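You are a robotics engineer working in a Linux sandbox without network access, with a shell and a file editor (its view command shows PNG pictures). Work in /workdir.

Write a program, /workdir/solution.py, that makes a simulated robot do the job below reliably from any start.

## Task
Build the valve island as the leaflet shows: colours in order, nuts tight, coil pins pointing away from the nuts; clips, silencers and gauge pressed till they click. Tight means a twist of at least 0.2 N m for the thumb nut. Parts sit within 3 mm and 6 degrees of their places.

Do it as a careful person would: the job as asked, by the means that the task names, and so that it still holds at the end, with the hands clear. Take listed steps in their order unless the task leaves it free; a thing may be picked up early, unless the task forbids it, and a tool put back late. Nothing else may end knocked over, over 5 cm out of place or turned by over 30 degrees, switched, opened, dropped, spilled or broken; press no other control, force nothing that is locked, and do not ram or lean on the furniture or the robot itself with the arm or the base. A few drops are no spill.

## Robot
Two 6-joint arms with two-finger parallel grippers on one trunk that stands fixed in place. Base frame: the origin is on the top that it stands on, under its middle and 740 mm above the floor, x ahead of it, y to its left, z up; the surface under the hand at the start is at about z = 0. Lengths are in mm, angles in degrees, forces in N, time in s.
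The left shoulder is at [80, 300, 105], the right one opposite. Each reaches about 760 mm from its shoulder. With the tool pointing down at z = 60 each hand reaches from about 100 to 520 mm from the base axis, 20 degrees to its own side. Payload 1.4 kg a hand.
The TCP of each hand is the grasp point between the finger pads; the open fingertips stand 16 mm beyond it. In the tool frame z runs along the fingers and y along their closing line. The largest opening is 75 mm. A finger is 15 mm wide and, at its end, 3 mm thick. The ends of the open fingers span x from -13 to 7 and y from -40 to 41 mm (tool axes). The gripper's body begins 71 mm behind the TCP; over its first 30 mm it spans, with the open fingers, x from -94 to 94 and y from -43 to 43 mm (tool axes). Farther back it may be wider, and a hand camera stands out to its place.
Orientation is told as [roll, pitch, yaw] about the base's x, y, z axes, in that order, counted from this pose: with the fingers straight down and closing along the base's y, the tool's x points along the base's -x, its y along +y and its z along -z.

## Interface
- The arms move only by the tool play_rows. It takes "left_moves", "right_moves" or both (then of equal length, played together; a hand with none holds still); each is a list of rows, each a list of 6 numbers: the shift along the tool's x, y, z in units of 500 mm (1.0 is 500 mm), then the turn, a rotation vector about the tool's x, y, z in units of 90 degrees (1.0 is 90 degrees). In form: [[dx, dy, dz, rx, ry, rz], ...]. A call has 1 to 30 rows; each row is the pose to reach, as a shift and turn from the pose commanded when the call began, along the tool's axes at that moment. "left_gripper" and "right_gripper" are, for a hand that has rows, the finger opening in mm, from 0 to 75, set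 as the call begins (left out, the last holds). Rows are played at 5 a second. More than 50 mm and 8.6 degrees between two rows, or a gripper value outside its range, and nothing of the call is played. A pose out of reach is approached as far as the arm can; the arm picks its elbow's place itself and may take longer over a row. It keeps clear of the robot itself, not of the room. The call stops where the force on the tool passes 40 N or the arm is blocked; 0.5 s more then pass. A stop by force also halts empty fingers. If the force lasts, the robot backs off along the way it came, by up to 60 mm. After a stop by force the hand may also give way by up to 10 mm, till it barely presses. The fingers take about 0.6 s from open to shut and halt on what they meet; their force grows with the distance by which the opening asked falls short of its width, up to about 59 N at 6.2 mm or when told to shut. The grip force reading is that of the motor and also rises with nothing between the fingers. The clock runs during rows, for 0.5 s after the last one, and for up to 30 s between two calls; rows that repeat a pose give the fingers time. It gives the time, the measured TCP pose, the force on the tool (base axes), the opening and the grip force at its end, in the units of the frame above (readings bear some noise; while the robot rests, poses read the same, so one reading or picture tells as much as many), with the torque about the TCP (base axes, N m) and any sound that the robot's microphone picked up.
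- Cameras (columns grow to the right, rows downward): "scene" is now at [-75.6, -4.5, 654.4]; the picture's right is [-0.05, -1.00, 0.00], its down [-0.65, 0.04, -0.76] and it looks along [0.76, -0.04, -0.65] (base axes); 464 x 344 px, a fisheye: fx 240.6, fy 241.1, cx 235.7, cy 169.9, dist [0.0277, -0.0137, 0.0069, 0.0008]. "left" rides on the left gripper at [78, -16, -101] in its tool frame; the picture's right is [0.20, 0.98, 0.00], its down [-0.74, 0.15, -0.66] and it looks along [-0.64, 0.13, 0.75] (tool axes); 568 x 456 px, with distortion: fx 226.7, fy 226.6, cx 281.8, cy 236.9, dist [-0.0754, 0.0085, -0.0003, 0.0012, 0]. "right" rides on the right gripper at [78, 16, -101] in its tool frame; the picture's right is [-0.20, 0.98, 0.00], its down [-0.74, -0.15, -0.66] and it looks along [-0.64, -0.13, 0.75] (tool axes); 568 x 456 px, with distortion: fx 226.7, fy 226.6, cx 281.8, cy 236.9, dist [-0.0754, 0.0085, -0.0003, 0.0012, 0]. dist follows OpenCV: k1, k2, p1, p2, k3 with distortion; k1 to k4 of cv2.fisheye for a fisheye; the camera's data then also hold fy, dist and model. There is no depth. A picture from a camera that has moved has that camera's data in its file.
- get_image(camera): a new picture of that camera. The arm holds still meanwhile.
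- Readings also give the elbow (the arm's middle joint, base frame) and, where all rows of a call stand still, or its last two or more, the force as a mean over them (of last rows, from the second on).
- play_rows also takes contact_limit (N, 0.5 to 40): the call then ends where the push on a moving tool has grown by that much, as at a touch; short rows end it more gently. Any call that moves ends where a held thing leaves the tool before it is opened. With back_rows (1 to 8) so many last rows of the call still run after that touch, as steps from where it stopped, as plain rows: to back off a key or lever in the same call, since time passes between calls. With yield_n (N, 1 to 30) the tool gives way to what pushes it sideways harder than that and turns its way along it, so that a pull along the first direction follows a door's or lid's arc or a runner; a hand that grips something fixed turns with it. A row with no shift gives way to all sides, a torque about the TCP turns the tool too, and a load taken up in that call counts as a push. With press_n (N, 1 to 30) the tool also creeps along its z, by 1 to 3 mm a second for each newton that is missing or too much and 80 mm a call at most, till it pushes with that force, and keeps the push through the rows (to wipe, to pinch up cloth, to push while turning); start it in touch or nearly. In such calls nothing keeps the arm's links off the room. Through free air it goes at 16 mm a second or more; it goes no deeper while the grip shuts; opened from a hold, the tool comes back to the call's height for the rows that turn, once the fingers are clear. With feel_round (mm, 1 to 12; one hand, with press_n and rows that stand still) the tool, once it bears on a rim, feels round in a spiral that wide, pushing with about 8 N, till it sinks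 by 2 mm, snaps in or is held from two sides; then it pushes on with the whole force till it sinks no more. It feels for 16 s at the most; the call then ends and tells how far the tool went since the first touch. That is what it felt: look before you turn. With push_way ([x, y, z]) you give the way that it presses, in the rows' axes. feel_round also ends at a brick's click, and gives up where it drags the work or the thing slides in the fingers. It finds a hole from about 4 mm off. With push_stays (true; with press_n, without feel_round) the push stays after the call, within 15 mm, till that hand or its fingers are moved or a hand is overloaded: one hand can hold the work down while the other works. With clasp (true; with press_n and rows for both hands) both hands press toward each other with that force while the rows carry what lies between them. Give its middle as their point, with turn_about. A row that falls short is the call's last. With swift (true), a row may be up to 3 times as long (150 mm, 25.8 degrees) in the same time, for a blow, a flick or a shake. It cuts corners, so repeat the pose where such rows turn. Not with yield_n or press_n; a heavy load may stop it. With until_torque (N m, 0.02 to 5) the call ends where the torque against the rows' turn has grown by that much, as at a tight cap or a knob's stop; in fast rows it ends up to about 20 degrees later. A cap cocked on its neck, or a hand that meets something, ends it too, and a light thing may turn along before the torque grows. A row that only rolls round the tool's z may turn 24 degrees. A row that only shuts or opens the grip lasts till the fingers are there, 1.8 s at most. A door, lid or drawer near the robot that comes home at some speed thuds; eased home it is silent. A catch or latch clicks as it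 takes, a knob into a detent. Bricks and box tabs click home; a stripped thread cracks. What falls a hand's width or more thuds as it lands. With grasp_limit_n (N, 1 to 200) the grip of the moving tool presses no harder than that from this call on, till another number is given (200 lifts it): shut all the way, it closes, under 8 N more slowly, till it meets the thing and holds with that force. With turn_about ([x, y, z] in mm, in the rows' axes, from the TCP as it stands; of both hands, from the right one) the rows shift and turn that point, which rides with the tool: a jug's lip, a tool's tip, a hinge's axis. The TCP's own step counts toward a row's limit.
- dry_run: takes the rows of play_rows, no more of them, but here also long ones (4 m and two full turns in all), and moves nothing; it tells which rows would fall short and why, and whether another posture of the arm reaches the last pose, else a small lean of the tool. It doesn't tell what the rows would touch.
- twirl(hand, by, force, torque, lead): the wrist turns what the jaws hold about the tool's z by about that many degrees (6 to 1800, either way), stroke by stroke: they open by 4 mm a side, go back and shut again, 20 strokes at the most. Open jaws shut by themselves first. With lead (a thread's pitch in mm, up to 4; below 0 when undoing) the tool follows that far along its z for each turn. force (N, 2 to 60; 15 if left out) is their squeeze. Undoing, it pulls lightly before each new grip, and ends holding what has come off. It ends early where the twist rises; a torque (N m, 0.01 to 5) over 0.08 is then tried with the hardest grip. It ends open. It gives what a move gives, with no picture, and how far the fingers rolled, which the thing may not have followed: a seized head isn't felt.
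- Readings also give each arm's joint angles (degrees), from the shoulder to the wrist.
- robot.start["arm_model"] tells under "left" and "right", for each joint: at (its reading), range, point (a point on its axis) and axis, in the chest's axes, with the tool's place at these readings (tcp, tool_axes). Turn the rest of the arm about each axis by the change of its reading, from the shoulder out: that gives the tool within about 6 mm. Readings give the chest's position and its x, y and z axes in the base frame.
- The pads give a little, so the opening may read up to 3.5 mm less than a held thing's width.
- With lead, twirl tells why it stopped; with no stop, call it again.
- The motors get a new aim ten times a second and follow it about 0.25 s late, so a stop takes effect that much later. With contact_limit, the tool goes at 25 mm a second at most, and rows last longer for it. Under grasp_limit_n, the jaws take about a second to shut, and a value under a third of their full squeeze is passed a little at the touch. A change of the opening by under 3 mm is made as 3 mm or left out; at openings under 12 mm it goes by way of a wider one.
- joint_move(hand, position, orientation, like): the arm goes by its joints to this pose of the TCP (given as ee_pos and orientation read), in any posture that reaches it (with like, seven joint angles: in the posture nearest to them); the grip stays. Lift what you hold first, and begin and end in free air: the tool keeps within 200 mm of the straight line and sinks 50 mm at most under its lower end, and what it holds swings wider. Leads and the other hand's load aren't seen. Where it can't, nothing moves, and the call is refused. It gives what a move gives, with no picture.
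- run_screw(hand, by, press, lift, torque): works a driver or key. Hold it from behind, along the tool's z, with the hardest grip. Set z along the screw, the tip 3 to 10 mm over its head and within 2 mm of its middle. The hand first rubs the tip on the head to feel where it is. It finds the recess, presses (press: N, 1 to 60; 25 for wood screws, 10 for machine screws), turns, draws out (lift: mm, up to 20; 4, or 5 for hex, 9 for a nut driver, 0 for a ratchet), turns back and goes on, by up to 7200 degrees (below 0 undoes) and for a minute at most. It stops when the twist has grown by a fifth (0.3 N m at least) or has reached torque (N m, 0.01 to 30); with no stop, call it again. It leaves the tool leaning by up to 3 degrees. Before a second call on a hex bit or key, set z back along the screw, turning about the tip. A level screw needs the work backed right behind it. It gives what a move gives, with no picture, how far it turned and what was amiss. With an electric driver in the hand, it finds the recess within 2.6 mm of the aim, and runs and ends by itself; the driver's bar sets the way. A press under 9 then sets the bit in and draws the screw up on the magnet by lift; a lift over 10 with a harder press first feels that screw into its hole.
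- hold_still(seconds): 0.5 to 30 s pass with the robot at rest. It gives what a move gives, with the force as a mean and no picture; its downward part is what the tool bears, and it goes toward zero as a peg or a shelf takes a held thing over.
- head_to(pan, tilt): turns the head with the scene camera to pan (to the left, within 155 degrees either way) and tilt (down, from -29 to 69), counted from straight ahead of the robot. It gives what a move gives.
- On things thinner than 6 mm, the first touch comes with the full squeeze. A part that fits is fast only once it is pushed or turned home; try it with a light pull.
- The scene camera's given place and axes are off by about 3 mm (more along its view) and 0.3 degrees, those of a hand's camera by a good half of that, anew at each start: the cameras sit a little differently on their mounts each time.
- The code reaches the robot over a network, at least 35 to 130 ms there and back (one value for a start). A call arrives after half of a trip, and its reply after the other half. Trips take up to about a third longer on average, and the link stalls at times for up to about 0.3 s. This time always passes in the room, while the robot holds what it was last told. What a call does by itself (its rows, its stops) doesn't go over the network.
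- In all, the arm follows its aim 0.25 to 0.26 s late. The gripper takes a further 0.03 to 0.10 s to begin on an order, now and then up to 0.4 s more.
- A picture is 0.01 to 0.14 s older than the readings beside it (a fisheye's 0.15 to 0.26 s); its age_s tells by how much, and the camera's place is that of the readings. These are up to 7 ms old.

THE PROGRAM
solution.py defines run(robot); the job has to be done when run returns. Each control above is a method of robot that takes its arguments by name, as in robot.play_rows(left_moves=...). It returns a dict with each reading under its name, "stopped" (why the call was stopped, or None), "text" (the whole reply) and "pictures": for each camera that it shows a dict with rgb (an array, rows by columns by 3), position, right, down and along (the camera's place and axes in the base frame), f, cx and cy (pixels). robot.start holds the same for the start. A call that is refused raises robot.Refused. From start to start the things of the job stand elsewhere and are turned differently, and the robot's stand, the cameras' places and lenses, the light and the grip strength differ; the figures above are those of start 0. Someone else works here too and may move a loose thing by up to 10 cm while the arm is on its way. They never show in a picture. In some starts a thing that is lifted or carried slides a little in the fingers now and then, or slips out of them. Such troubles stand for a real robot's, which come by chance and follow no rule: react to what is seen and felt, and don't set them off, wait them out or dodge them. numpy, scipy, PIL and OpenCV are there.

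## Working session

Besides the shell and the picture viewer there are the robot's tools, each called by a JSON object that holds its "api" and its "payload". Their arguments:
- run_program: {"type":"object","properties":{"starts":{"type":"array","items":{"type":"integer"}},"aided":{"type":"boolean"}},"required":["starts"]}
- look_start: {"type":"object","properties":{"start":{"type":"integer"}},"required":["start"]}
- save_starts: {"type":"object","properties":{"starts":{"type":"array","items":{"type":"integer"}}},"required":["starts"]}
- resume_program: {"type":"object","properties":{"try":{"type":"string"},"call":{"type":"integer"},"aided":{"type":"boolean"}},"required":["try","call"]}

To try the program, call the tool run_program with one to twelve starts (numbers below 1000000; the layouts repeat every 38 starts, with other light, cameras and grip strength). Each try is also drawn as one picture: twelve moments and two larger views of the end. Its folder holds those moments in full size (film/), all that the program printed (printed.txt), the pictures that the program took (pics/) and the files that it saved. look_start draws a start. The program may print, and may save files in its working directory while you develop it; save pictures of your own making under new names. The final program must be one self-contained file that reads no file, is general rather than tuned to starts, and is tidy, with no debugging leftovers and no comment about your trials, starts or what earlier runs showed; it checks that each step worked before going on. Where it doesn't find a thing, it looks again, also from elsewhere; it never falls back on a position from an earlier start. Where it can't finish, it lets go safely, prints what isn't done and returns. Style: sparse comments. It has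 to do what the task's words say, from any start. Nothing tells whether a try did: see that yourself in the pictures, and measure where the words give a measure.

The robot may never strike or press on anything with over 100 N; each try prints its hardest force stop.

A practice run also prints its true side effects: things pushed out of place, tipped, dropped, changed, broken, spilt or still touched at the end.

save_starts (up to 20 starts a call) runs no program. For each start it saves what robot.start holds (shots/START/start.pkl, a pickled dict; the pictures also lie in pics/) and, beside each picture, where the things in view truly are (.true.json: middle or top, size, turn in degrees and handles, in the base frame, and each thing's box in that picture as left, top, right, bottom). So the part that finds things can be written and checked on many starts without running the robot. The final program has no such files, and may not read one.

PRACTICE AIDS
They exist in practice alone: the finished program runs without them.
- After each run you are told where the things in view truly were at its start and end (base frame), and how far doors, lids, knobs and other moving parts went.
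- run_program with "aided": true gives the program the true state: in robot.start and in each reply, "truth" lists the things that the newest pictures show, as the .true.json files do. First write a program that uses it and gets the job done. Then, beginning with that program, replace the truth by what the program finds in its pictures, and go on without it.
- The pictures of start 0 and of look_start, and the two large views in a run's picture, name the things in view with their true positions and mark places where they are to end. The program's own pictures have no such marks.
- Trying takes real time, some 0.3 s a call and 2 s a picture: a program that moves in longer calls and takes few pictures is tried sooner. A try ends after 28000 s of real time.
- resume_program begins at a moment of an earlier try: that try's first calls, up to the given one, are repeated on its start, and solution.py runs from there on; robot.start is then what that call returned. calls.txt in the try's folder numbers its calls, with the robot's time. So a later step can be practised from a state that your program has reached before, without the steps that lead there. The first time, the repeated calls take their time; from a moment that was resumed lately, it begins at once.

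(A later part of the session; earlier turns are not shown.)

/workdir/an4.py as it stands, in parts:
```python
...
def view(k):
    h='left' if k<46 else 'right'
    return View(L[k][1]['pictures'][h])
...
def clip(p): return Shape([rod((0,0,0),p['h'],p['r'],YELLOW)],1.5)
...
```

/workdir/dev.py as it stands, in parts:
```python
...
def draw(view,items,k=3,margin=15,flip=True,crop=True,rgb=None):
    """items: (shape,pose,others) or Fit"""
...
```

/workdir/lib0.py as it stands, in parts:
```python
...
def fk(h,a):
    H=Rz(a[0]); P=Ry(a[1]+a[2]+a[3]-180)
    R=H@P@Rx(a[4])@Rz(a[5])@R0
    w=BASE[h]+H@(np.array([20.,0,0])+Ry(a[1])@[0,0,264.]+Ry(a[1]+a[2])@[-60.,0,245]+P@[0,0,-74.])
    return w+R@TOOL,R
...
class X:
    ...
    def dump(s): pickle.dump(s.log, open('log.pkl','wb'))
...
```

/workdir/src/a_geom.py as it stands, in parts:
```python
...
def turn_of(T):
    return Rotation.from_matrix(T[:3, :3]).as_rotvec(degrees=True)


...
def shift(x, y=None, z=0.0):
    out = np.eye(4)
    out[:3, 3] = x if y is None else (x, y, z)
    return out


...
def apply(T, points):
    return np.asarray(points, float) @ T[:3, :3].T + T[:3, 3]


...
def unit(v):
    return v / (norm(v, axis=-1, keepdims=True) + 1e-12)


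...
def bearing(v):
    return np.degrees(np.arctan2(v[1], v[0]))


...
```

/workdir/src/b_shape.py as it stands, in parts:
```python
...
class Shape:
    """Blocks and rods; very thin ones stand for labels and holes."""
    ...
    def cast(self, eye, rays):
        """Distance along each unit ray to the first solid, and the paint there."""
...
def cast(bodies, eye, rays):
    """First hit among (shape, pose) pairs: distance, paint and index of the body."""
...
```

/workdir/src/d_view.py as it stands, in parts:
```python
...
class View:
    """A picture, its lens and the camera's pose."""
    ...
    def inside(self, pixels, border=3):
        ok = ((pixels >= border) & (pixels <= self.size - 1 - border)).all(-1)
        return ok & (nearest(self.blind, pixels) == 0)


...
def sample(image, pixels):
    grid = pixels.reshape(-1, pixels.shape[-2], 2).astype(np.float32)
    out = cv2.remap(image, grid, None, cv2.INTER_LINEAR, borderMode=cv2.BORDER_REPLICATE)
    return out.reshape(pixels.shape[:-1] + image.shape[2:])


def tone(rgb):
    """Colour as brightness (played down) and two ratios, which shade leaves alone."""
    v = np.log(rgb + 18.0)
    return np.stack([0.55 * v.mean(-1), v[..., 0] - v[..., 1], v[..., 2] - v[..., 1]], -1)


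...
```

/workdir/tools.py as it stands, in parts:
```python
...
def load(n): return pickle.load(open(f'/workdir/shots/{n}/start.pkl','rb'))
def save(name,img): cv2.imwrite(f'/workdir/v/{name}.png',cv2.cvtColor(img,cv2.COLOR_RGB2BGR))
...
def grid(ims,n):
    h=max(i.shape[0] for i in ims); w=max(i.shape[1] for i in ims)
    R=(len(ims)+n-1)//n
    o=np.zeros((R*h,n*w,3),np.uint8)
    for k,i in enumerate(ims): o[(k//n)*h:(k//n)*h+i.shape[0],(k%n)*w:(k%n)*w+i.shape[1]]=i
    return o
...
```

```bash
cd /workdir; cat an4.py an5.py an6.py an7.py e3.py; ls start0/pics shots/2 shots/2/pics
```

```text
from dev import *
L=pickle.load(open('runs/006_start2/log.pkl','rb'))
def view(k):
    h='left' if k<46 else 'right'
    return View(L[k][1]['pictures'][h])
def coarse(v,sh,T,rng=(-16,0,16),sp=[20,20,10,4,4,8]):
    best=None
    for dx in rng:
      for dy in rng:
        f=Fit(v,sh,T,sp,reaches=(12,8,5,3,2),start=shift(dx,dy,0)@T)
        if best is None or f.score>best.score: best=f
    return best
def valve(p,c=RED):
    H=p['H']
    return Shape([box((-38,38),(-p['W'],p['W']),(0,H),c,c if c!=STEEL else MIRROR),rod((p['tx'],0,H),p['top']-H,p['tr'],MIRROR),rod((p['hx'],0,H),.1,p['hr'],HOLE),rod((p['dx'],p['dy'],H),.3,p['dr'],YELLOW)]+
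      [box((p['l0'],p['l1']),sorted((s*p['W'],s*(p['W']+.1))),(p['l2'],p['l3']),WHITE) for s in (-1,1)],1.5)
def coil(p,c=GREEN):
    return Shape([box((p['x0'],p['x1']),(-p['W'],p['W']),(0,30),c),rod((0,0,30),.1,p['hr'],HOLE),box((p['x1'],p['x2']),(-p['pw'],p['pw']),(p['pz0'],p['pz1']),c),
      box((p['x2'],p['x3']),(-p['ew'],p['ew']),(p['ez'],p['ez']+.8),STEEL),box((p['x0']-.1,p['x0']),(-p['lw'],p['lw']),(p['lz0'],p['lz1']),WHITE)]+[box((p['x2'],p['x3']),(s*p['py']-.4,s*p['py']+.4),(p['qz0'],p['qz1']),STEEL) for s in (-1,1)],1.5)
def nut(p): return Shape([rod((0,0,0),p['h0'],p['r0'],BRASS),rod((0,0,p['h0']),18-p['h0'],p['r'],BRASS),rod((0,0,18),.1,p['hr'],HOLE)],1.5)
def clip(p): return Shape([rod((0,0,0),p['h'],p['r'],YELLOW)],1.5)
def sil(p): return Shape([rod((0,0,0),p['a'],p['r0'],DARK),rod((0,0,p['a']),p['b']-p['a'],p['r1'],DARK),rod((0,0,p['b']),47-p['b'],p['r2'],WHITE)],1.5)
f=lambda **k:{a:float(b) for a,b in k.items()}
jobs=[('valve',valve,f(H=30,W=16,tx=23,top=69,tr=4.5,hx=-24,hr=3.3,dx=0,dy=9,dr=3,l0=-22,l1=22,l2=12,l3=24),[4,6,8,10,12,44],shift(378,428)@rz(65)),
 ('coil',coil,f(x0=-16,x1=16,W=14,hr=5.5,x2=19,pw=11,pz0=4,pz1=26,x3=28,ew=3.5,ez=21,lw=11,lz0=11,lz1=21,py=6,qz0=8,qz1=14),[49,51,53,55,57],shift(239,-69)@rz(-112)@shift(-6,0)),
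 ('nut',nut,f(h0=6,r0=7,r=13,hr=3),[16,18],shift(310,515)),('nut',nut,f(h0=6,r0=7,r=13,hr=3),[42,44],shift(242,396)),
 ('clip',clip,f(h=14,r=10),[61,63],shift(151,-80)),
 ('sil',sil,f(a=15,r0=4,b=22,r1=9,r2=8.5),[67,69,75],shift(317,-247,9)@rz(-1)@rx(91)@shift(0,0,-23.5))]
ims=[]
for name,mk,par,ks,T in jobs:
    V=[view(k) for k in ks]; sh=mk(par)
    F=[coarse(v,sh,T) for v in V]
    print(name,[round(f.score,2) for f in F])
    ok=[i for i in range(len(V)) if F[i].score>.3]; V=[V[i] for i in ok]; F=[F[i] for i in ok]
    par,poses=bundle(mk,par,V,[f.pose for f in F],[10,10,10,3,3,5],reaches=(4,3,3,2,2,2),sig=2)
    for v,p in zip(V,poses):
        ft=Fit(v,mk(par),p,[5,5,5,2,2,2],reaches=(2,)); print('   ',round(ft.score,2),gap(T,p))
        im=draw(v,[ft],4,6); ims.append(cv2.resize(im,None,fx=min(1,300/max(im.shape[:2])),fy=min(1,300/max(im.shape[:2])),interpolation=cv2.INTER_AREA))
save('a',grid(ims,6))
from dev import *
from lib0 import rot_of
L=pickle.load(open('runs/006_start2/log.pkl','rb'))
F=[(o,list(o['pictures'])[0],'_a') for t,o,c in L if t=='pic fing']
F=[f for f in F if f[0][f[1]+'_width']>5]
for n in range(0,30):
    s=load(n); F+=[(s,'left','_%d'%n),(s,'right','_%d'%n)]
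def tv(o,h):
    v=View(o['pictures'][h]); T=shift(o[h+'_ee_pos']); T[:3,:3]=rot_of(o[h+'_orientation']); v.pose=inv(T)@v.pose; v.blind[325:]=1; return v
def hand(p,w):
    out=[]
    for s in (-1,1):
        def seg(za,zb,xa,xb,ta,tb,yb=0):
            return block([(x[i],s*(w/2+p["y0"]+j*t+y),z) for i in (0,1) for j in (0,1) for z,x,t,y in ((za,xa,ta,yb),(zb,xb,tb,0))],DARK)
        xf=p['xf']
        out+=[seg(p['z1'],p['zt'],(xf-8,xf),(xf-8,xf),p['t1'],p['t0']),seg(p['z2'],p['z1'],(xf-8,xf),(xf-8,xf),p['t2'],p['t1']),seg(p["z3"],p['z2'],(xf-8,xf),(xf-8,xf),p['t2'],p['t2']),
          seg(-35,p['zt'],(p['xb1'],xf-8),(p['xb0'],xf-8),3,p["t0"],p["yb"])]
    return Shape(out,3)
par=dict(xf=6.1,zt=14.6,z1=-12.5,z2=-54.7,t0=2.5,t1=7.3,t2=25.,xb0=-7.,xb1=-42.,y0=0.,yb=2.,z3=-62.7)
geo=list(par); items=[]; cache={}
def H(p,w):
    k=(w,)+tuple(p[g] for g in geo)
    if k not in cache: cache[k]=hand(p,w)
    return cache[k]
for o,h,tag in F:
    ks=[f'{tag}{h}{i}' for i in range(6)]
    for k in ks: par[k]=0.
    v=tv(o,h); w=o[h+'_width']
    def fn(p,ks=ks,w=w,v=v):
        C=shift(v.pose[:3,3]); return H(p,w),C@nudge(np.eye(4),np.array([p[k] for k in ks]))@inv(C)
    items.append((v,fn,geo+ks,lambda e:(e.body<0).any(0)))
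par=gba(items,par,lambda k:(1.2 if int(k[-1])<3 else .2) if k[0]=='_' else 3)
A=np.array([[par[k] for k in it[2][-6:]] for it in items[8:]]); print(A.mean(0),A.std(0)); print(A[:8])
save('a',grid([draw(items[i][0],[items[i][1](par)],3) for i in (0,3,7,12)],2))
from dev import *
L=pickle.load(open('runs/005_start2/log.pkl','rb'))
V=[View(o['pictures']['left']) for t,o,c in L if t=='pic man']
def make(p):
    H=32; s=[box((-p['W'],p['W']),(-p['L'],p['L']),(H-p['T'],H),STEEL,MIRROR)]
    for k in range(4):
        y=p['y0']-k*p['pitch']
        s+=[box((p['g0'],p['g1']),(y-p['gw'],y+p['gw']),(H,H+.1),DARK),rod((p['sx'],y,H),p['top']-H,p['sr'],MIRROR),rod((p['px'],y,H),p['ph'],p['pr'],MIRROR)]
        for d in (-1,1): s+=[rod((-p['W'],y+d*p['fy'],p['fz']),p['f1'],p['fr1'],BRASS,-EX,lines=False),rod((-p['W']-p['f1'],y+d*p['fy'],p['fz']),p['f2'],p['fr'],BLUE,-EX)]
    for x,y,c,q in ((p['bx0'],p['by'],BLUE,'b'),(p['bx1'],p['by'],BLUE,'b'),(p['rx'],p['ry'],RED,'r')):
        s+=[rod((x,y,H),p['h1'],p[q+'r1'],BRASS),rod((x,y,H+p['h1']),p['h2'],p[q+'r2'],c),rod((x,y,H+p['h1']+p['h2']),.1,p[q+'r3'],HOLE)]
    return Shape(s)
par,poses=pickle.load(open('man.pkl','rb')); H=par.pop('H')
par={k:v*54/53.45 for k,v in par.items()}; par['T']=30.; par['top']+=32-H*1.01; par['fz']+=32-H*1.01; par['pitch']=54.
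poses=[p@shift(0,0,H-32) for p in poses]
for v in V: v.blind[200:]=0
par,poses=bundle(make,par,V,poses,[30,30,30,10,10,10],fixed=['pitch','fr1'],reaches=(4,3,2,2,2))
for v,p in zip(V,poses): v.pose=inv(p)@v.pose
pickle.dump([v.pose for v in V],open('man_cams.pkl','wb'))
def pick(i,u,v): return V[i].pose[:3,3],V[i].rays([567-u,455-v])[0]
def tri(*obs):
    A=np.zeros((3,3));b=np.zeros(3)
    for o in obs:
        p,d=pick(*o); M=np.eye(3)-np.outer(d,d); A+=M; b+=M@p
    return np.linalg.solve(A,b)
print('leaf BR',tri((1,1060-568,254),(3,368,693-456),(7,1059-568,1282-912),(8,1583-1136,1211-912)))
print('leaf BL',tri((0,184,214),(2,1262-1136,192),(3,93,633-456),(5,1246-1136,740-456)))
print('leaf TR',tri((0,466,63),(1,1107-568,12),(2,1591-1136,21),(8,1576-1136,1042-912)))
def leaf(p): return Shape([box((0,3),(-p['w'],p['w']),(0,p['h']),WHITE)],6),shift(p['x'],p['y'],p['z'])@rz(p['yaw'])@ry(p['lean'])
def valve(p): return Shape([box((-38,38),(-16,16),(0,30),RED),rod((22,0,30),38.5,5,MIRROR),rod((-24,0,30),.1,3.2,HOLE)]),shift(p['x'],p['y'],p['z'])@rz(p['yaw'])
def coil(p): return Shape([box((-15,17),(-14,14),(0,30),GREEN),rod((0,0,30),.1,5.25,HOLE)]),shift(p['x'],p['y'],p['z'])@rz(p['yaw'])
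def rail(p): return Shape([box((-p['w'],p['w']),(-p['l'],p['l']),(0,p['h']),WHITE)]+[rod((0,s*p['d'],p['h']),.1,p['r' if s else 'r0'],HOLE) for s in (-1,0,1)]),shift(p['x'],p['y'],p['z'])@rz(p['yaw'])
def gauge(p): return Shape([rod((0,0,p['a']),43-p['a'],21,DARK),rod((0,0,43),.1,p['r'],WHITE),rod((0,0,0),p['b'],p['r0'],BRASS),rod((0,0,p['b']),p['a']-p['b'],p['r1'],BRASS)],1.5),shift(p['x'],p['y'],p['z'])
f=lambda **k:{a:float(b) for a,b in k.items()}
g=tri((1,872-568,231),(3,163,658-456),(6,1210-1136+308,1193-912),(7,871-568,1107-912)); print('gauge',g)
r=tri((3,431,720-456),(2,1624-1136,288)); print('rail',r)
out=[]
for fn,par,ids in [(valve,f(x=37,y=259,z=0,yaw=65),[0,1,8,9]),(coil,f(x=-16,y=-213,z=0,yaw=155),[0,2,3]),(gauge,f(x=g[0],y=g[1],z=g[2]-43,a=25,r=19,b=14,r0=3,r1=7),[0,1,3,4,5,6,7,8,9,10]),(rail,f(x=r[0],y=r[1],z=0,yaw=0,w=13,l=78,h=20,d=58,r=4.5,r0=3.5),[0,2,3,4,7,8])]:
    par=gba([(V[i],fn,list(par),None) for i in ids],par,lambda k:5,reaches=(10,8,6,4,3,2,2)); out+=[draw(V[i],[fn(par)],4,5) for i in ids[:5] if fn in(gauge,rail)]
save('a',grid([o[:260,:380] for o in out],5))
from dev import *
L=pickle.load(open('runs/005_start2/log.pkl','rb'))
V=[View(o['pictures']['left']) for t,o,c in L if t=='pic man']
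for v,p in zip(V,pickle.load(open('man_cams.pkl','rb'))): v.pose=p
f=lambda **k:{a:float(b) for a,b in k.items()}
c=V[3].at_height([[567-431,455-(720-456)],[567-368,455-(711-456)]],20); print(c)
def leaf(p): return Shape([box((0,1),(-p['w'],p['w']),(0,p['h']),WHITE)],6),shift(p['x'],p['y'],p['z'])@rz(p['yaw'])@ry(p['lean'])
def rail(p): return Shape([box((-p['w'],p['w']),(-p['l'],p['l']),(0,p['h']),WHITE),box((-p['w2'],p['w2']),(-p['l2'],p['l2']),(0,2),WHITE)]+[rod((0,s*p['d'],p['h']),.1,p['r' if s else 'r0'],HOLE) for s in (-1,0,1)]),shift(p['x'],p['y'],0)@rz(p['yaw'])
out=[]
for fn,par,ids in [(leaf,f(x=173,y=-7,z=2,yaw=-2,w=210,h=288,lean=26),[0,1,2,3,5,8,9]),(rail,f(x=c[0,0],y=c[0,1],yaw=0,w=13,l=75,h=20,d=55,r=4.5,r0=3.5,w2=11,l2=92),[0,2,3,4,7,8])]:
    par=gba([(V[i],fn,list(par),None) for i in ids],par,lambda k:5,reaches=(10,8,6,4,3,2,2)); out+=[draw(V[i],[fn(par)],1 if fn==leaf else 2,5) for i in ids[:4]]
save('a',grid([o[:300,:400] for o in out],4))
def run(robot):
    x = X(robot)
    def views(h,c,z,name,vs):
        hd=np.degrees(np.arctan2(c[1]-BASE[h][1],c[0]-60))
        first=True
        for tilt,dy,dz,fw in vs:
            R=Rz(hd+dy)@Ry(tilt)@R0
            p=np.array([c[0],c[1],z+dz])+Rz(hd+dy)@[fw,0,0]
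            if not ok(ik(h,p,R)): print('skip',name,tilt,dy); continue
            if first: x.goR(h,[p[0],p[1],125],R,quiet=True); first=False
            x.goR(h,p,R,hold=1,quiet=True); x.pic(h,name)
        x.goR(h,[p[0],p[1],125],R,quiet=True)
    V=[(-10,-95,0,0),(-10,-30,0,10),(-10,30,0,10),(-10,95,0,0),(-40,0,0,0)]
    x.jm('left',[380,300,130],[0,-15,0]); x.jm('right',[380,-300,130],[0,-15,0])
    views('left',(378,428),100,'red',V)
    views('left',(310,515),50,'nut',V[1::3])
    views('left',(178,220),100,'silver',V[:4])
    views('left',(230,98),62,'bcoil',V[:4])
    views('left',(440,175),85,'gauge',[(-20,0,0,0),(-45,20,10,0)])
    x.go('left',[330,200,140],[0,-15,0])
    views('right',(239,-69),62,'gcoil',V)
    views('right',(151,-80),45,'clip',V[1::3])
    views('right',(317,-247),48,'sil',V)
    x.go('right',[300,-200,140],[0,-15,0])
    for g in (60,45,32,20,10,0):
        x.go('right',[300,-200,140],[0,-15,0],grip=g,hold=3); x.pic('right','fing')
        x.go('left',[330,200,140],[0,-15,0],grip=g,hold=3); x.pic('left','fing')
    x.go('right',[260,-90,130],[0,0,0],grip=75)
    x.go('left',[260,130,170],[0,-15,-60],grip=75); x.goR('left',[260,60,190],Rz(-70)@Ry(-40)@R0); x.pic('left','grip')
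    x.go('right',[260,-90,130],[0,0,90],grip=30,hold=1); x.pic('left','grip')
    x.go('right',[260,-90,130],[0,0,45],grip=75,hold=1); x.pic('left','grip')
    x.dump()
shots/2:
pics
start.pkl

shots/2/pics:
000_left.json
000_left.png
000_left.true.json
000_right.json
000_right.png
000_right.true.json
000_scene.json
000_scene.png
000_scene.true.json

start0/pics:
000_left.json
000_left.png
000_right.json
000_right.png
000_scene.json
000_scene.png
```

View /workdir/start0/pics/000_scene.png

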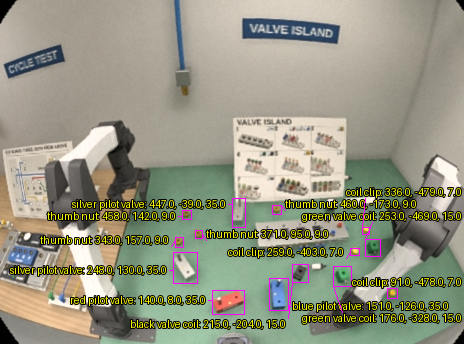

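```bash
cd /workdir; ls runs/006_start2 runs/006_start2/film runs/005_start2/pics | head -80; ls v; python -c "
import pickle
s=pickle.load(open('shots/2/start.pkl','rb'))
print(s.keys()); print(s['text'])
for k,v in s['pictures'].items(): print(k,{a:b for a,b in v.items() if a!='rgb'})
"; cat shots/2/pics/000_scene.true.json | head -c 1500
```

```text
runs/005_start2/pics:
000_left.json
000_left.png
000_right.json
000_right.png
000_scene.json
000_scene.png
232_left.json
232_left.png
234_left.json
234_left.png
236_left.json
236_left.png
238_left.json
238_left.png
241_left.json
241_left.png
243_left.json
243_left.png
245_left.json
245_left.png
247_left.json
247_left.png
249_left.json
249_left.png
252_left.json
252_left.png
254_left.json
254_left.png

runs/006_start2:
calls.txt
film
film.png
log.pkl
pics
printed.txt
solution.py

runs/006_start2/film:
00_0s.png
01_12s.png
02_24s.png
03_38s.png
04_48s.png
05_59s.png
06_72s.png
07_84s.png
08_98s.png
09_110s.png
10_123s.png
11_130s.png
a.png
b.png
dict_keys(['stopped', 'text', 'time', 'left_ee_pos', 'left_orientation', 'left_force', 'left_wrist_torque', 'left_width', 'left_gripper_force', 'left_joint angles', 'left_elbow', 'right_ee_pos', 'right_orientation', 'right_force', 'right_wrist_torque', 'right_width', 'right_gripper_force', 'right_joint angles', 'right_elbow', 'chest position', 'chest axes', 'head pan, tilt', 'pictures', 'arm_model'])
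time: 0.0
left_ee_pos: [397.5, 292.8, 128.9]
left_orientation: [-1.0, 0.3, 0.3]
left_force: [0.1, 0.1, -0.3]
left_wrist_torque: [-0.02, -0.01, -0.02]
left_width: 74.9
left_gripper_force: 0.1
left_joint angles: [0.6, 25.1, 0.0, 73.1, 82.1, 89.0, 0.9]
left_elbow: [192.0, 298.9, 343.8]
right_ee_pos: [399.6, -292.5, 130.5]
right_orientation: [1.2, -0.1, -0.5]
right_force: [-0.5, 1.0, 0.5]
right_wrist_torque: [0.06, -0.02, 0.0]
right_width: 74.9
right_gripper_force: 0.0
right_joint angles: [0.5, 25.2, 0.0, 72.4, 82.3, 88.8, 1.0]
right_elbow: [192.0, -298.9, 344.0]
chest position: [-0.1, -0.2, 104.8]
chest axes: [[1.0, 0.0, 0.0], [0.0, 1.0, 0.0], [0.0, 0.0, 1.0]]
head pan, tilt: [6.0, 56.7]
scene {'position': array([-90.1,   7.3, 632.5]), 'right': array([ 0.1042, -0.9946,  0.    ]), 'down': array([-0.8315, -0.0871, -0.5486]), 'along': array([ 0.5457,  0.0571, -0.8361]), 'f': 240.6, 'cx': 235.7, 'cy': 169.9, 'fy': 241.1, 'dist': array([ 0.0277, -0.0137,  0.0069,  0.0008]), 'model': 'fisheye', 'age_s': 0.171}
right {'position': array([ 321.6, -278.1,  231.5]), 'right': array([0.2109, 0.9773, 0.0217]), 'down': array([ 0.7358, -0.1733,  0.6547]), 'along': array([ 0.6435, -0.1222, -0.7557]), 'f': 226.7, 'cx': 281.8, 'cy': 236.9, 'fy': 226.6, 'dist': array([-0.0754,  0.0085, -0.0003,  0.0012,  0.    ]), 'model': 'radial', 'age_s': 0.031}
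left {'position': array([320.8, 278.2, 231. ]), 'right': array([-0.209 ,  0.9778, -0.0148]), 'down': array([0.7407, 0.1682, 0.6505]), 'along': array([ 0.6385,  0.1249, -0.7594]), 'f': 226.7, 'cx': 281.8, 'cy': 236.9, 'fy': 226.6, 'dist': array([-0.0754,  0.0085, -0.0003,  0.0012,  0.    ]), 'model': 'radial', 'age_s': 0.042}
{"time_s": 0.0, "things": [{"name": "blue pilot valve", "centre": [141.0, 606.0, 35.0], "size": [76.0, 32.0, 69.0], "yaw": -52.0, "tilt": 0, "foot_top_z": [0.0, 69.0], "box": [56, 187, 79, 210]}, {"name": "black valve coil", "centre": [230.0, 98.0, 15.0], "size": [44.0, 28.0, 30.0], "yaw": 82.0, "tilt": 0, "foot_top_z": [0.0, 30.0], "box": [209, 185, 226, 200]}, {"name": "silver pilot valve", "centre": [178.0, 220.0, 35.0], "size": [76.0, 32.0, 69.0], "yaw": 31.0, "tilt": 0, "foot_top_z": [0.0, 69.0], "box": [164, 187, 184, 220]}, {"name": "green valve coil", "centre": [320.0, -41.0, 15.0], "size": [44.0, 28.0, 30.0], "yaw": 155.0, "tilt": 0, "foot_top_z": [0.0, 30.0], "box": [260, 161, 274, 178]}, {"name": "red pilot valve", "centre": [378.0, 428.0, 35.0], "size": [76.0, 32.0, 69.0], "yaw": 65.0, "tilt": 0, "foot_top_z": [0.0, 69.0], "box": [121, 132, 144, 156]}, {"name": "green valve coil", "centre": [239.0, -69.0, 15.0], "size": [44.0, 28.0, 30.0], "yaw": -112.0, "tilt": 0, "foot_top_z": [0.0, 30.0], "box": [265, 185, 282, 202]}, {"name": "silver pilot valve", "centre": [82.0, 425.0, 35.0], "size": [76.0, 32.0, 69.0], "yaw": -7.0, "tilt": 0, "foot_top_z": [0.0, 69.0], "box": [91, 208, 112, 239]}, {"name": "black valve coil", "centre": [340.0, -117.0, 15.0], "size": [44.0, 28.0, 30.0], "yaw": 111.0, "tilt": 0, "foot_top_z": [0.0, 30.0], "box": [282, 160, 299, 175]}, {"name": "coil clip", "centre": [151.0, -80.0, 7.0], "size": [20.0, 20.0, 14.0], "yaw":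 46.0, "tilt": 0, "foo
```

View /workdir/runs/006_start2/film.png

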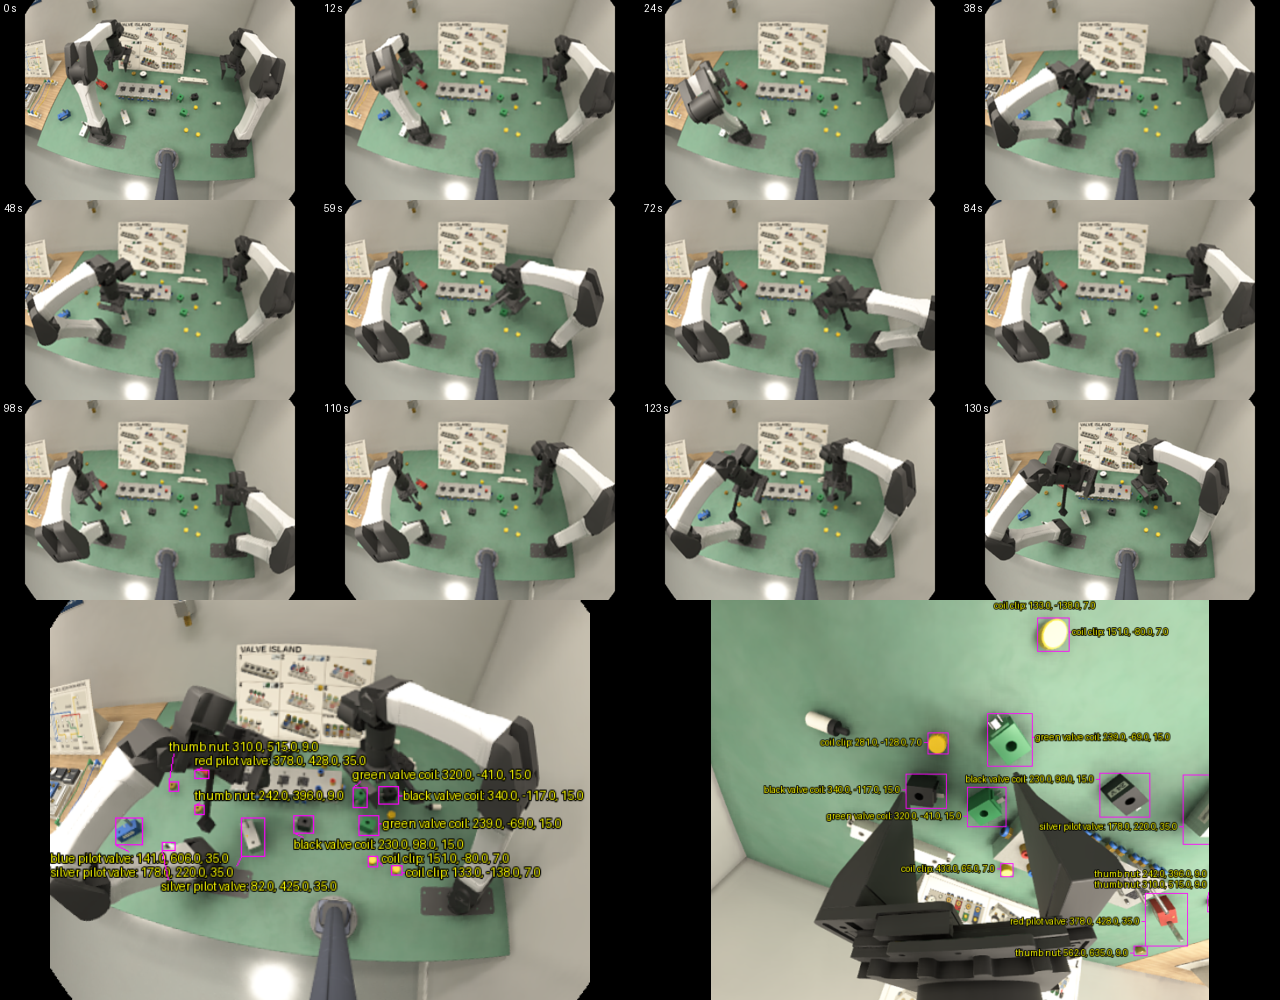

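```bash
cd /workdir; python -c "
from tools import *
ims=[load(n)['pictures']['scene']['rgb'] for n in range(0,12)]
save('a',grid(ims,4))
import pickle
L=pickle.load(open('runs/005_start2/log.pkl','rb'))
V=[o['pictures']['left']['rgb'][::-1,::-1] for t,o,c in L if t=='pic man']
save('b',grid([V[i] for i in (1,3,7,8)],2))
"
```

```text
(no output)
```

View /workdir/v/a.png

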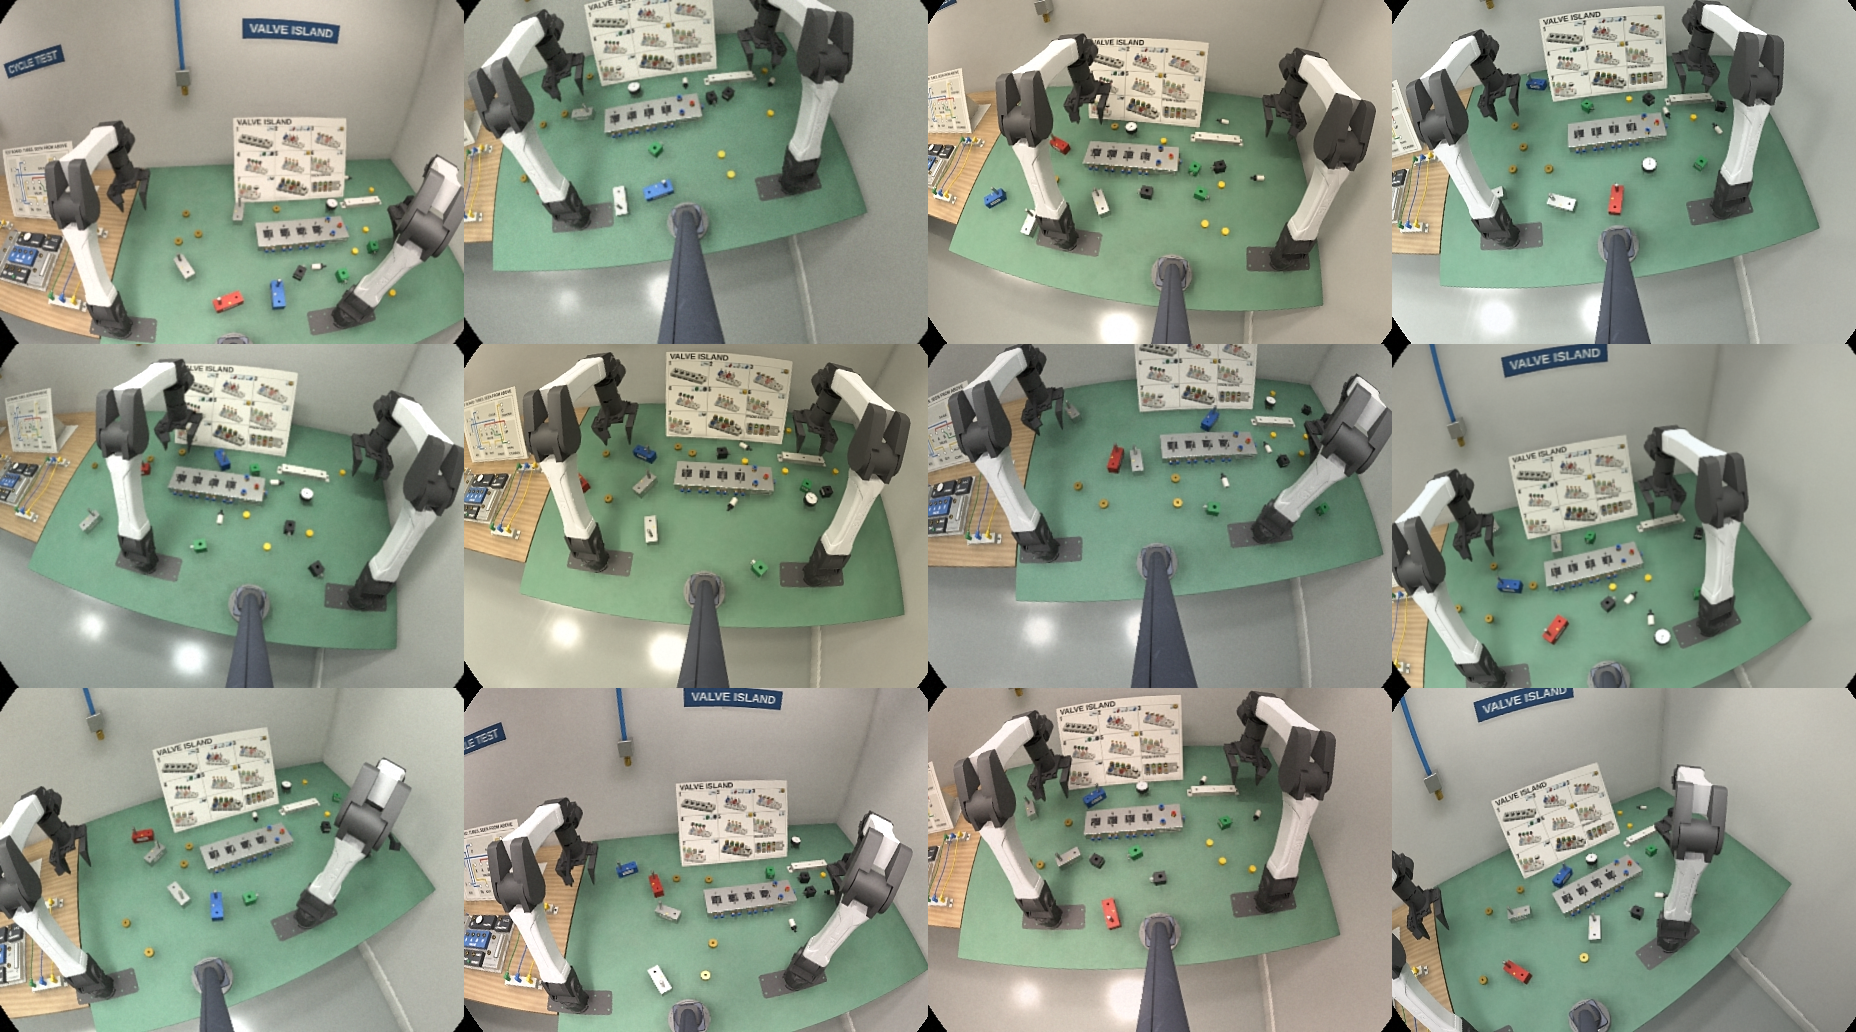

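View /workdir/v/b.png

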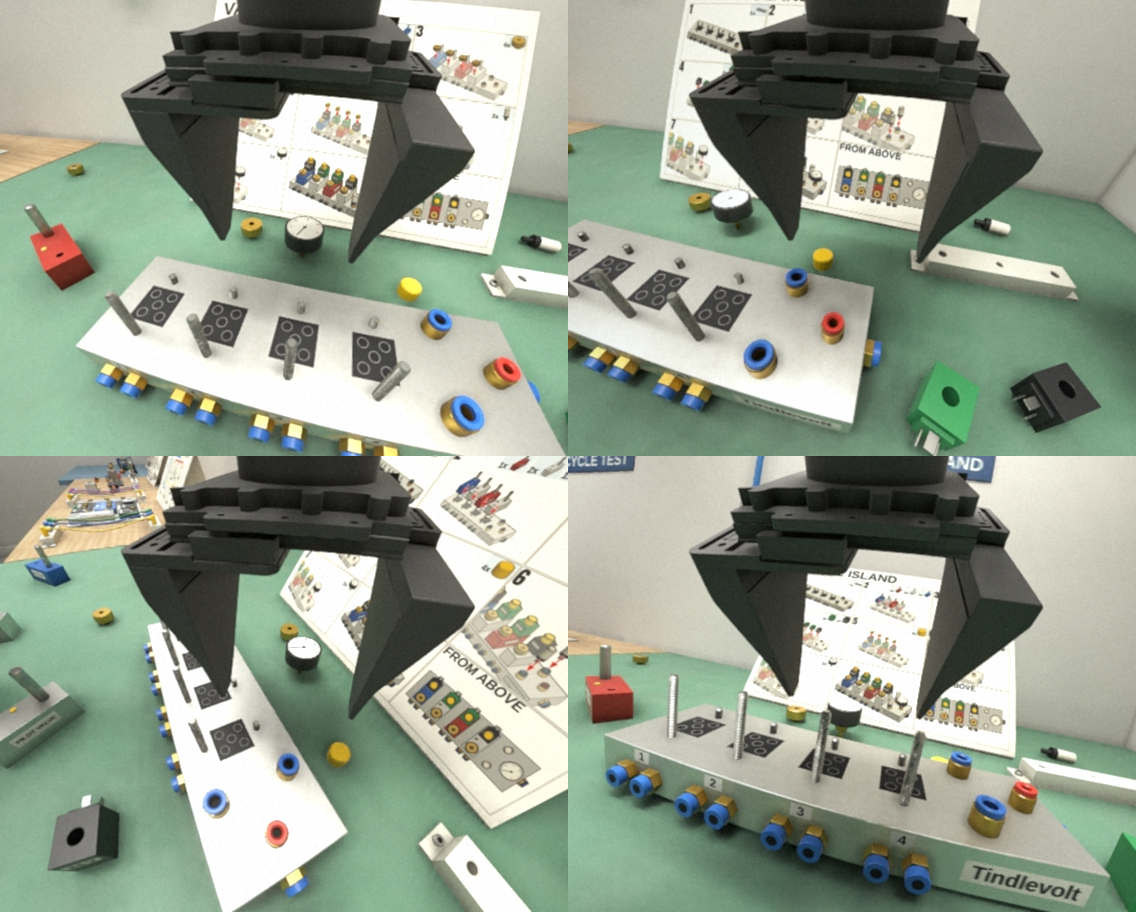

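```bash
cd /workdir; df -h . | tail -1; python - <<'E'
import json,collections,glob
c=collections.Counter()
for f in glob.glob('shots/*/pics/*.true.json'):
    for t in json.load(open(f))['things']: c[(t['name'],tuple(t['size']))]+=1
print(c)
E
cat > src/c_parts.py <<'E'


# ---------------------------------------------------------------- the kit

STATIONS = 114.9 - 54.0 * np.arange(4)
DECK, STUD_X, STUD_TOP, TUBE_X, TUBE_TOP = 32.0, -24.0, 76.5, 22.0, 100.5
PORTS = [(28.0, -92.1, BLUE), (-28.0, -92.1, BLUE), (0.0, -127.0, RED)]
PORT_TOP = 46.2


def manifold_shape():
    solids = [box((-44.5, 44.5), (-149.5, 149.5), (3.6, DECK), STEEL, MIRROR)]
    for y in STATIONS:
        solids += [box((-15.6, 13.9), (y - 14.7, y + 14.7), (DECK, DECK + 0.1), DARK),
                   rod((STUD_X, y, DECK), STUD_TOP - DECK, 2.9, MIRROR), rod((TUBE_X, y, DECK), 7.7, 2.9, MIRROR)]
        for d in (-10, 10):
            solids += [rod((-44.5, y + d, 14.5), 6.2, 7, BRASS, -EX, lines=False),
                       rod((-50.7, y + d, 14.5), 5, 5.9, BLUE, -EX)]
    for x, y, paint in PORTS:
        less = float(paint == RED)
        solids += [rod((x, y, DECK), 11.6, 8.3 - less, BRASS), rod((x, y, DECK + 11.6), 2.6, 7.9 - less, paint),
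                   rod((x, y, PORT_TOP), 0.1, 3.9 - less, HOLE)]
    return Shape(solids)


def valve_shape(paint):
    labels = [box((-20, 20.8), sorted((16 * s, 16.1 * s)), (11, 24), WHITE) for s in (-1, 1)]
    return Shape([box((-38, 38), (-16, 16), (0, 30), paint, MIRROR if paint == STEEL else paint),
                  rod((TUBE_X, 0, 30), 38.5, 4.9, MIRROR), rod((STUD_X, 0, 30), 0.1, 3.15, HOLE),
                  rod((-1.5, 8.7, 30), 0.3, 2.7, YELLOW), *labels], 1.8)


def coil_shape(paint):
    pins = [box((19.8, 29.2), (y - 0.4, y + 0.4), (9, 15.3), STEEL) for y in (-5.6, 5.6)]
    return Shape([box((-15, 17), (-14, 14), (0, 30), paint), box((17, 19.8), (-10, 10), (4, 25.6), paint),
                  rod((0, 0, 30), 0.1, 5.25, HOLE), rod((0, 0, 0), 0.1, 5.25, HOLE, -EZ), *pins,
                  box((19.8, 29.2), (-3.1, 3.1), (21.6, 22.4), STEEL),
                  box((-15.1, -15), (-11, 11), (12, 23.5), WHITE)], 1.5)


MANIFOLD = manifold_shape()
NUT = Shape([rod((0, 0, 0), 6, 7, BRASS), rod((0, 0, 6), 12, 13, BRASS), rod((0, 0, 18), 0.1, 3.1, HOLE),
             rod((0, 0, 0), 0.1, 3.1, HOLE, -EZ)], 1.5)
CLIP = Shape([rod((0, 0, 0), 14, 10, YELLOW), rod((0, 0, 0), 0.1, 5, HOLE, -EZ)], 1.5)
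SILENCER = Shape([rod((0, 0, 0), 13.2, 4, DARK), rod((0, 0, 13.2), 7.3, 9, DARK), rod((0, 0, 20.5), 26.5, 8.8, WHITE)],
                 1.5)
GAUGE = Shape([rod((0, 0, 0), 14, 3, BRASS), rod((0, 0, 14), 11, 7, BRASS), rod((0, 0, 25), 18, 21, DARK),
               rod((0, 0, 43), 0.1, 18.8, WHITE)], 1.8)
LEAFLET = Shape([box((0, 1), (-210.5, 210.5), (0, 300), WHITE)], 8)
RAIL = Shape([box((-15, 15), (-78, 78), (0, 19), WHITE), box((-11, 11), (-92, 92), (0, 2), WHITE)]
             + [rod((0, y, 19), 0.1, 4 if y else 3, HOLE) for y in (-62, 0, 62)], 3)
E
cat > src/e_kin.py <<'E'


# ---------------------------------------------------------------- arm geometry

DOWN = np.diag([-1.0, 1.0, -1.0, 1.0])
TOOL = DOWN @ shift(44.0, 0.0, 166.3)
AXES = (2, 1, 1, 1, 0, 2)
LOWEST, HIGHEST = np.array([-150, -88, 10, -88, -88, -118.0]), np.array([150, 118, 172, 88, 88, 118.0])


def base_of(side):
    return np.array([60.0, 300.0 * side, 105.0])


def chain(side, q):
    """The frames of the six joints and of the TCP. side: 1 left, -1 right."""
    steps = (shift(base_of(side)) @ rz(q[0]), shift(20, 0) @ ry(q[1]), shift(0, 0, 264) @ ry(q[2]),
             shift(-60, 0, 245) @ ry(q[3] - 180), shift(0, 0, -74) @ rx(q[4]), rz(q[5]), TOOL)
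    return list(itertools.accumulate(steps, np.matmul))


def jacobian(frames):
    """Shift (mm) and turn (degrees) of the TCP in base axes, for a degree at each joint."""
    axes = np.array([f[:3, k] for f, k in zip(frames, AXES)])
    arms = frames[6][:3, 3] - np.array([f[:3, 3] for f in frames[:6]])
    return np.r_[np.radians(np.cross(axes, arms)).T, axes.T]


def solve_joints(side, T):
    """Joint angles for a TCP pose, or None where it is too far."""
    wrist = apply(T, (-44.0, 0.0, -166.3)) - base_of(side)
    heading = bearing(wrist)
    M = rz(-heading) @ T @ DOWN
    pitch = np.arctan2(M[0, 2], M[2, 2])
    out, up = np.hypot(wrist[0], wrist[1]) - 20 + 74 * np.sin(pitch), wrist[2] + 74 * np.cos(pitch)
    fore = np.hypot(60, 245)
    cosine = (out * out + up * up - 264 ** 2 - fore ** 2) / (2 * 264 * fore)
    if abs(cosine) > 1:
        return None
    bend = np.arccos(cosine)
    lean = np.arctan2(out, up) - np.arctan2(fore * np.sin(bend), 264 + fore * cosine)
    elbow = bend + np.arctan2(60, 245)
    return np.r_[heading, np.degrees([lean, elbow, pitch + np.pi - lean - elbow, -np.arcsin(np.clip(M[1, 2], -1, 1)),
                                      np.arctan2(M[1, 0], M[1, 1])])]


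def leeway(q):
    """Degrees left to the nearest joint limit."""
    return -99.0 if q is None else float(min((q - LOWEST).min(), (HIGHEST - q).min()))


def pose_from(position, orientation):
    T = shift(position)
    T[:3, :3] = Rotation.from_euler('xyz', orientation, degrees=True).as_matrix()
    return T @ DOWN


def orientation_of(T):
    return Rotation.from_matrix((T @ DOWN)[:3, :3]).as_euler('xyz', degrees=True).tolist()
E
python - <<'E'
from dev import *
import lib0
rng=np.random.default_rng(0)
for i in range(3):
    q=rng.uniform(-40,40,6)+[0,20,90,0,0,0]
    T=chain(1,q)[6]; p,R=lib0.fk('left',q); print(np.abs(T[:3,3]-p).max(),np.abs(T[:3,:3]-R).max(),np.abs(solve_joints(1,T)-q).max())
import time;t=time.time()
for i in range(1000): solve_joints(1,T)
print(time.time()-t);t=time.time()
for i in range(1000): chain(1,q)
print(time.time()-t)
E
```

```text
/dev/vda        252G  1.6G   80G   2% /
Counter({('thumb nut', (26.0, 26.0, 18.0)): 435, ('coil clip', (20.0, 20.0, 14.0)): 372, ('silver pilot valve', (76.0, 32.0, 69.0)): 225, ('black valve coil', (44.0, 28.0, 30.0)): 222, ('green valve coil', (44.0, 28.0, 30.0)): 216, ('plug-in silencer', (18.0, 18.0, 47.0)): 117, ('blue pilot valve', (76.0, 32.0, 69.0)): 114, ('red pilot valve', (76.0, 32.0, 69.0)): 111, ('pressure gauge', (42.0, 42.0, 43.0)): 9, ('island manifold', (311.0, 101.0, 77.0)): 3})
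2.2737367544323206e-13 5.828670879282072e-16 1.532107773982716e-14
8.526512829121202e-14 1.6653345369377348e-16 1.4210854715202004e-14
1.7053025658242404e-13 3.885780586188048e-16 1.7763568394002505e-14
0.05913853645324707
0.12378692626953125
```

```bash
cd /workdir; cat > src/f_bench.py <<'E'


# ---------------------------------------------------------------- the bench

CELL, PLAN_X, PLAN_Y = 3.0, np.arange(-150, 800, 3.0), np.arange(-950, 950, 3.0)


def plan_view(view, z):
    """The picture as seen from above at height z (rows along x), and where it has data."""
    points = np.stack([*np.meshgrid(PLAN_X, PLAN_Y, indexing='ij'), np.full((len(PLAN_X), len(PLAN_Y)), z)], -1)
    pixels = view.pixels(points)
    return sample(view.rgb, pixels), view.inside(pixels)


def guess_poses(view, shape, z, yaws, count=3):
    """Likely poses of a shape that lies flat, from its look at height z."""
    plan = tone(plan_view(view, z)[0]).astype(np.float32)
    half = int(shape.radius / CELL) + 8
    grid = (np.stack(np.mgrid[-half:half + 1, -half:half + 1], -1) * CELL).reshape(-1, 2)
    eye = np.array([0, 0, 1e4])
    paint = shape.cast(eye, unit(np.c_[grid, np.full(len(grid), z)] - eye))[1].reshape(2 * half + 1, -1)
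    look = tone(PAINT[np.where(paint == MIRROR, STEEL, paint)]).astype(np.float32)
    plan = cv2.copyMakeBorder(plan, half, half, half, half, cv2.BORDER_REPLICATE)
    found = []
    for yaw in yaws:
        turned = cv2.warpAffine(look, cv2.getRotationMatrix2D((half, half), float(yaw), 1), look.shape[:2],
                                borderMode=cv2.BORDER_REPLICATE)
        rows, columns = (np.flatnonzero((norm(turned - turned[0, 0], axis=2) > 0.05).any(k)) for k in (1, 0))
        a, b = max(rows[0] - 8, 0), max(columns[0] - 8, 0)
        match = cv2.matchTemplate(plan[a:plan.shape[0] - a, b:plan.shape[1] - b],
                                  turned[a:len(turned) - a, b:len(turned) - b], cv2.TM_CCOEFF_NORMED)
        for _ in range(count):
            _, score, _, (j, i) = cv2.minMaxLoc(match)
            found.append((score, shift(PLAN_X[i], PLAN_Y[j]) @ rz(yaw)))
            cv2.circle(match, (j, i), 8, -1, -1)
    return [pose for _, pose in sorted(found, key=lambda f: -f[0])[:2 * count]]


def find_manifold(view):
    fits = [Fit(view, MANIFOLD, pose, [15, 15, 1, 0.1, 0.1, 5], reaches=(4, 3, 2, 1.5, 1.5))
            for pose in guess_poses(view, MANIFOLD, DECK, range(-30, 31, 5))]
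    return max(fits, key=lambda fit: fit.score)
E
python - <<'E'
from dev import *
import time
ims=[];out=[]
for n in range(38):
    v=View(load(n)['pictures']['scene']); t=time.time()
    f=find_manifold(v); out.append(f.pose)
    print(n,round(f.score,2),f.pose[:3,3].round(),round(turn_of(f.pose)[2],1),end=' | ' if n%3<2 else '\n')
    ims.append(cv2.resize(draw(v,[f],3,8),(300,140)))
print(time.time()-t)
save('a',grid(ims,6)); pickle.dump(out,open('man38.pkl','wb'))
E
```

```text
0 0.83 [ 344. -241.   -0.] 0.3 | 1 0.82 [346.  61.  -1.] 0.1 | 2 0.81 [349. 159.  -0.] -0.0
3 0.82 [348. -38.   0.] 0.1 | 4 0.8 [352. 160.   0.] 0.2 | 5 0.84 [346. -39.   2.] 0.0
6 0.84 [ 344. -186.   -0.] 0.0 | 7 0.83 [341. -42.   1.] -0.2 | 8 0.82 [ 346. -240.   -1.] 0.2
9 0.83 [ 353. -234.   -1.] -0.2 | 10 0.83 [348.  57.   0.] 0.0 | 11 0.83 [ 348. -244.   -1.] -0.1
12 0.83 [ 299. -186.    0.] 0.1 | 13 0.85 [ 356. -239.    1.] 0.2 | 14 0.82 [348.  58.  -0.] 0.2
15 0.81 [ 357. -240.    1.] 0.1 | 16 0.78 [352. 157.   0.] 0.4 | 17 0.82 [347.  59.   1.] -0.2
18 0.83 [ 354. -239.    1.] 0.2 | 19 0.83 [ 354. -232.    1.] -0.0 | 20 0.82 [349. 162.   1.] 0.3
21 0.83 [ 351. -136.   -0.] 0.4 | 22 0.84 [350. 159.   1.] -0.1 | 23 0.82 [ 302. -191.    2.] 0.1
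24 0.82 [ 353. -241.    1.] -0.3 | 25 0.82 [352. -92.   1.] -0.2 | 26 0.85 [ 342. -243.    0.] 0.0
27 0.84 [ 356. -235.    1.] 0.0 | 28 0.84 [ 351. -241.    1.] 0.3 | 29 0.83 [ 356. -239.    1.] 0.5
30 0.84 [ 347. -136.    0.] -0.5 | 31 0.85 [ 348. -135.   -1.] -0.1 | 32 0.82 [ 351. -240.   -1.] 0.4
33 0.86 [ 350. -140.    1.] 0.2 | 34 0.84 [354. -38.   1.] 0.2 | 35 0.84 [345. -33.   0.] 0.0
36 0.83 [ 351. -234.   -0.] -0.2 | 37 0.83 [ 348. -143.    0.] -0.2 | 1.4593169689178467
```

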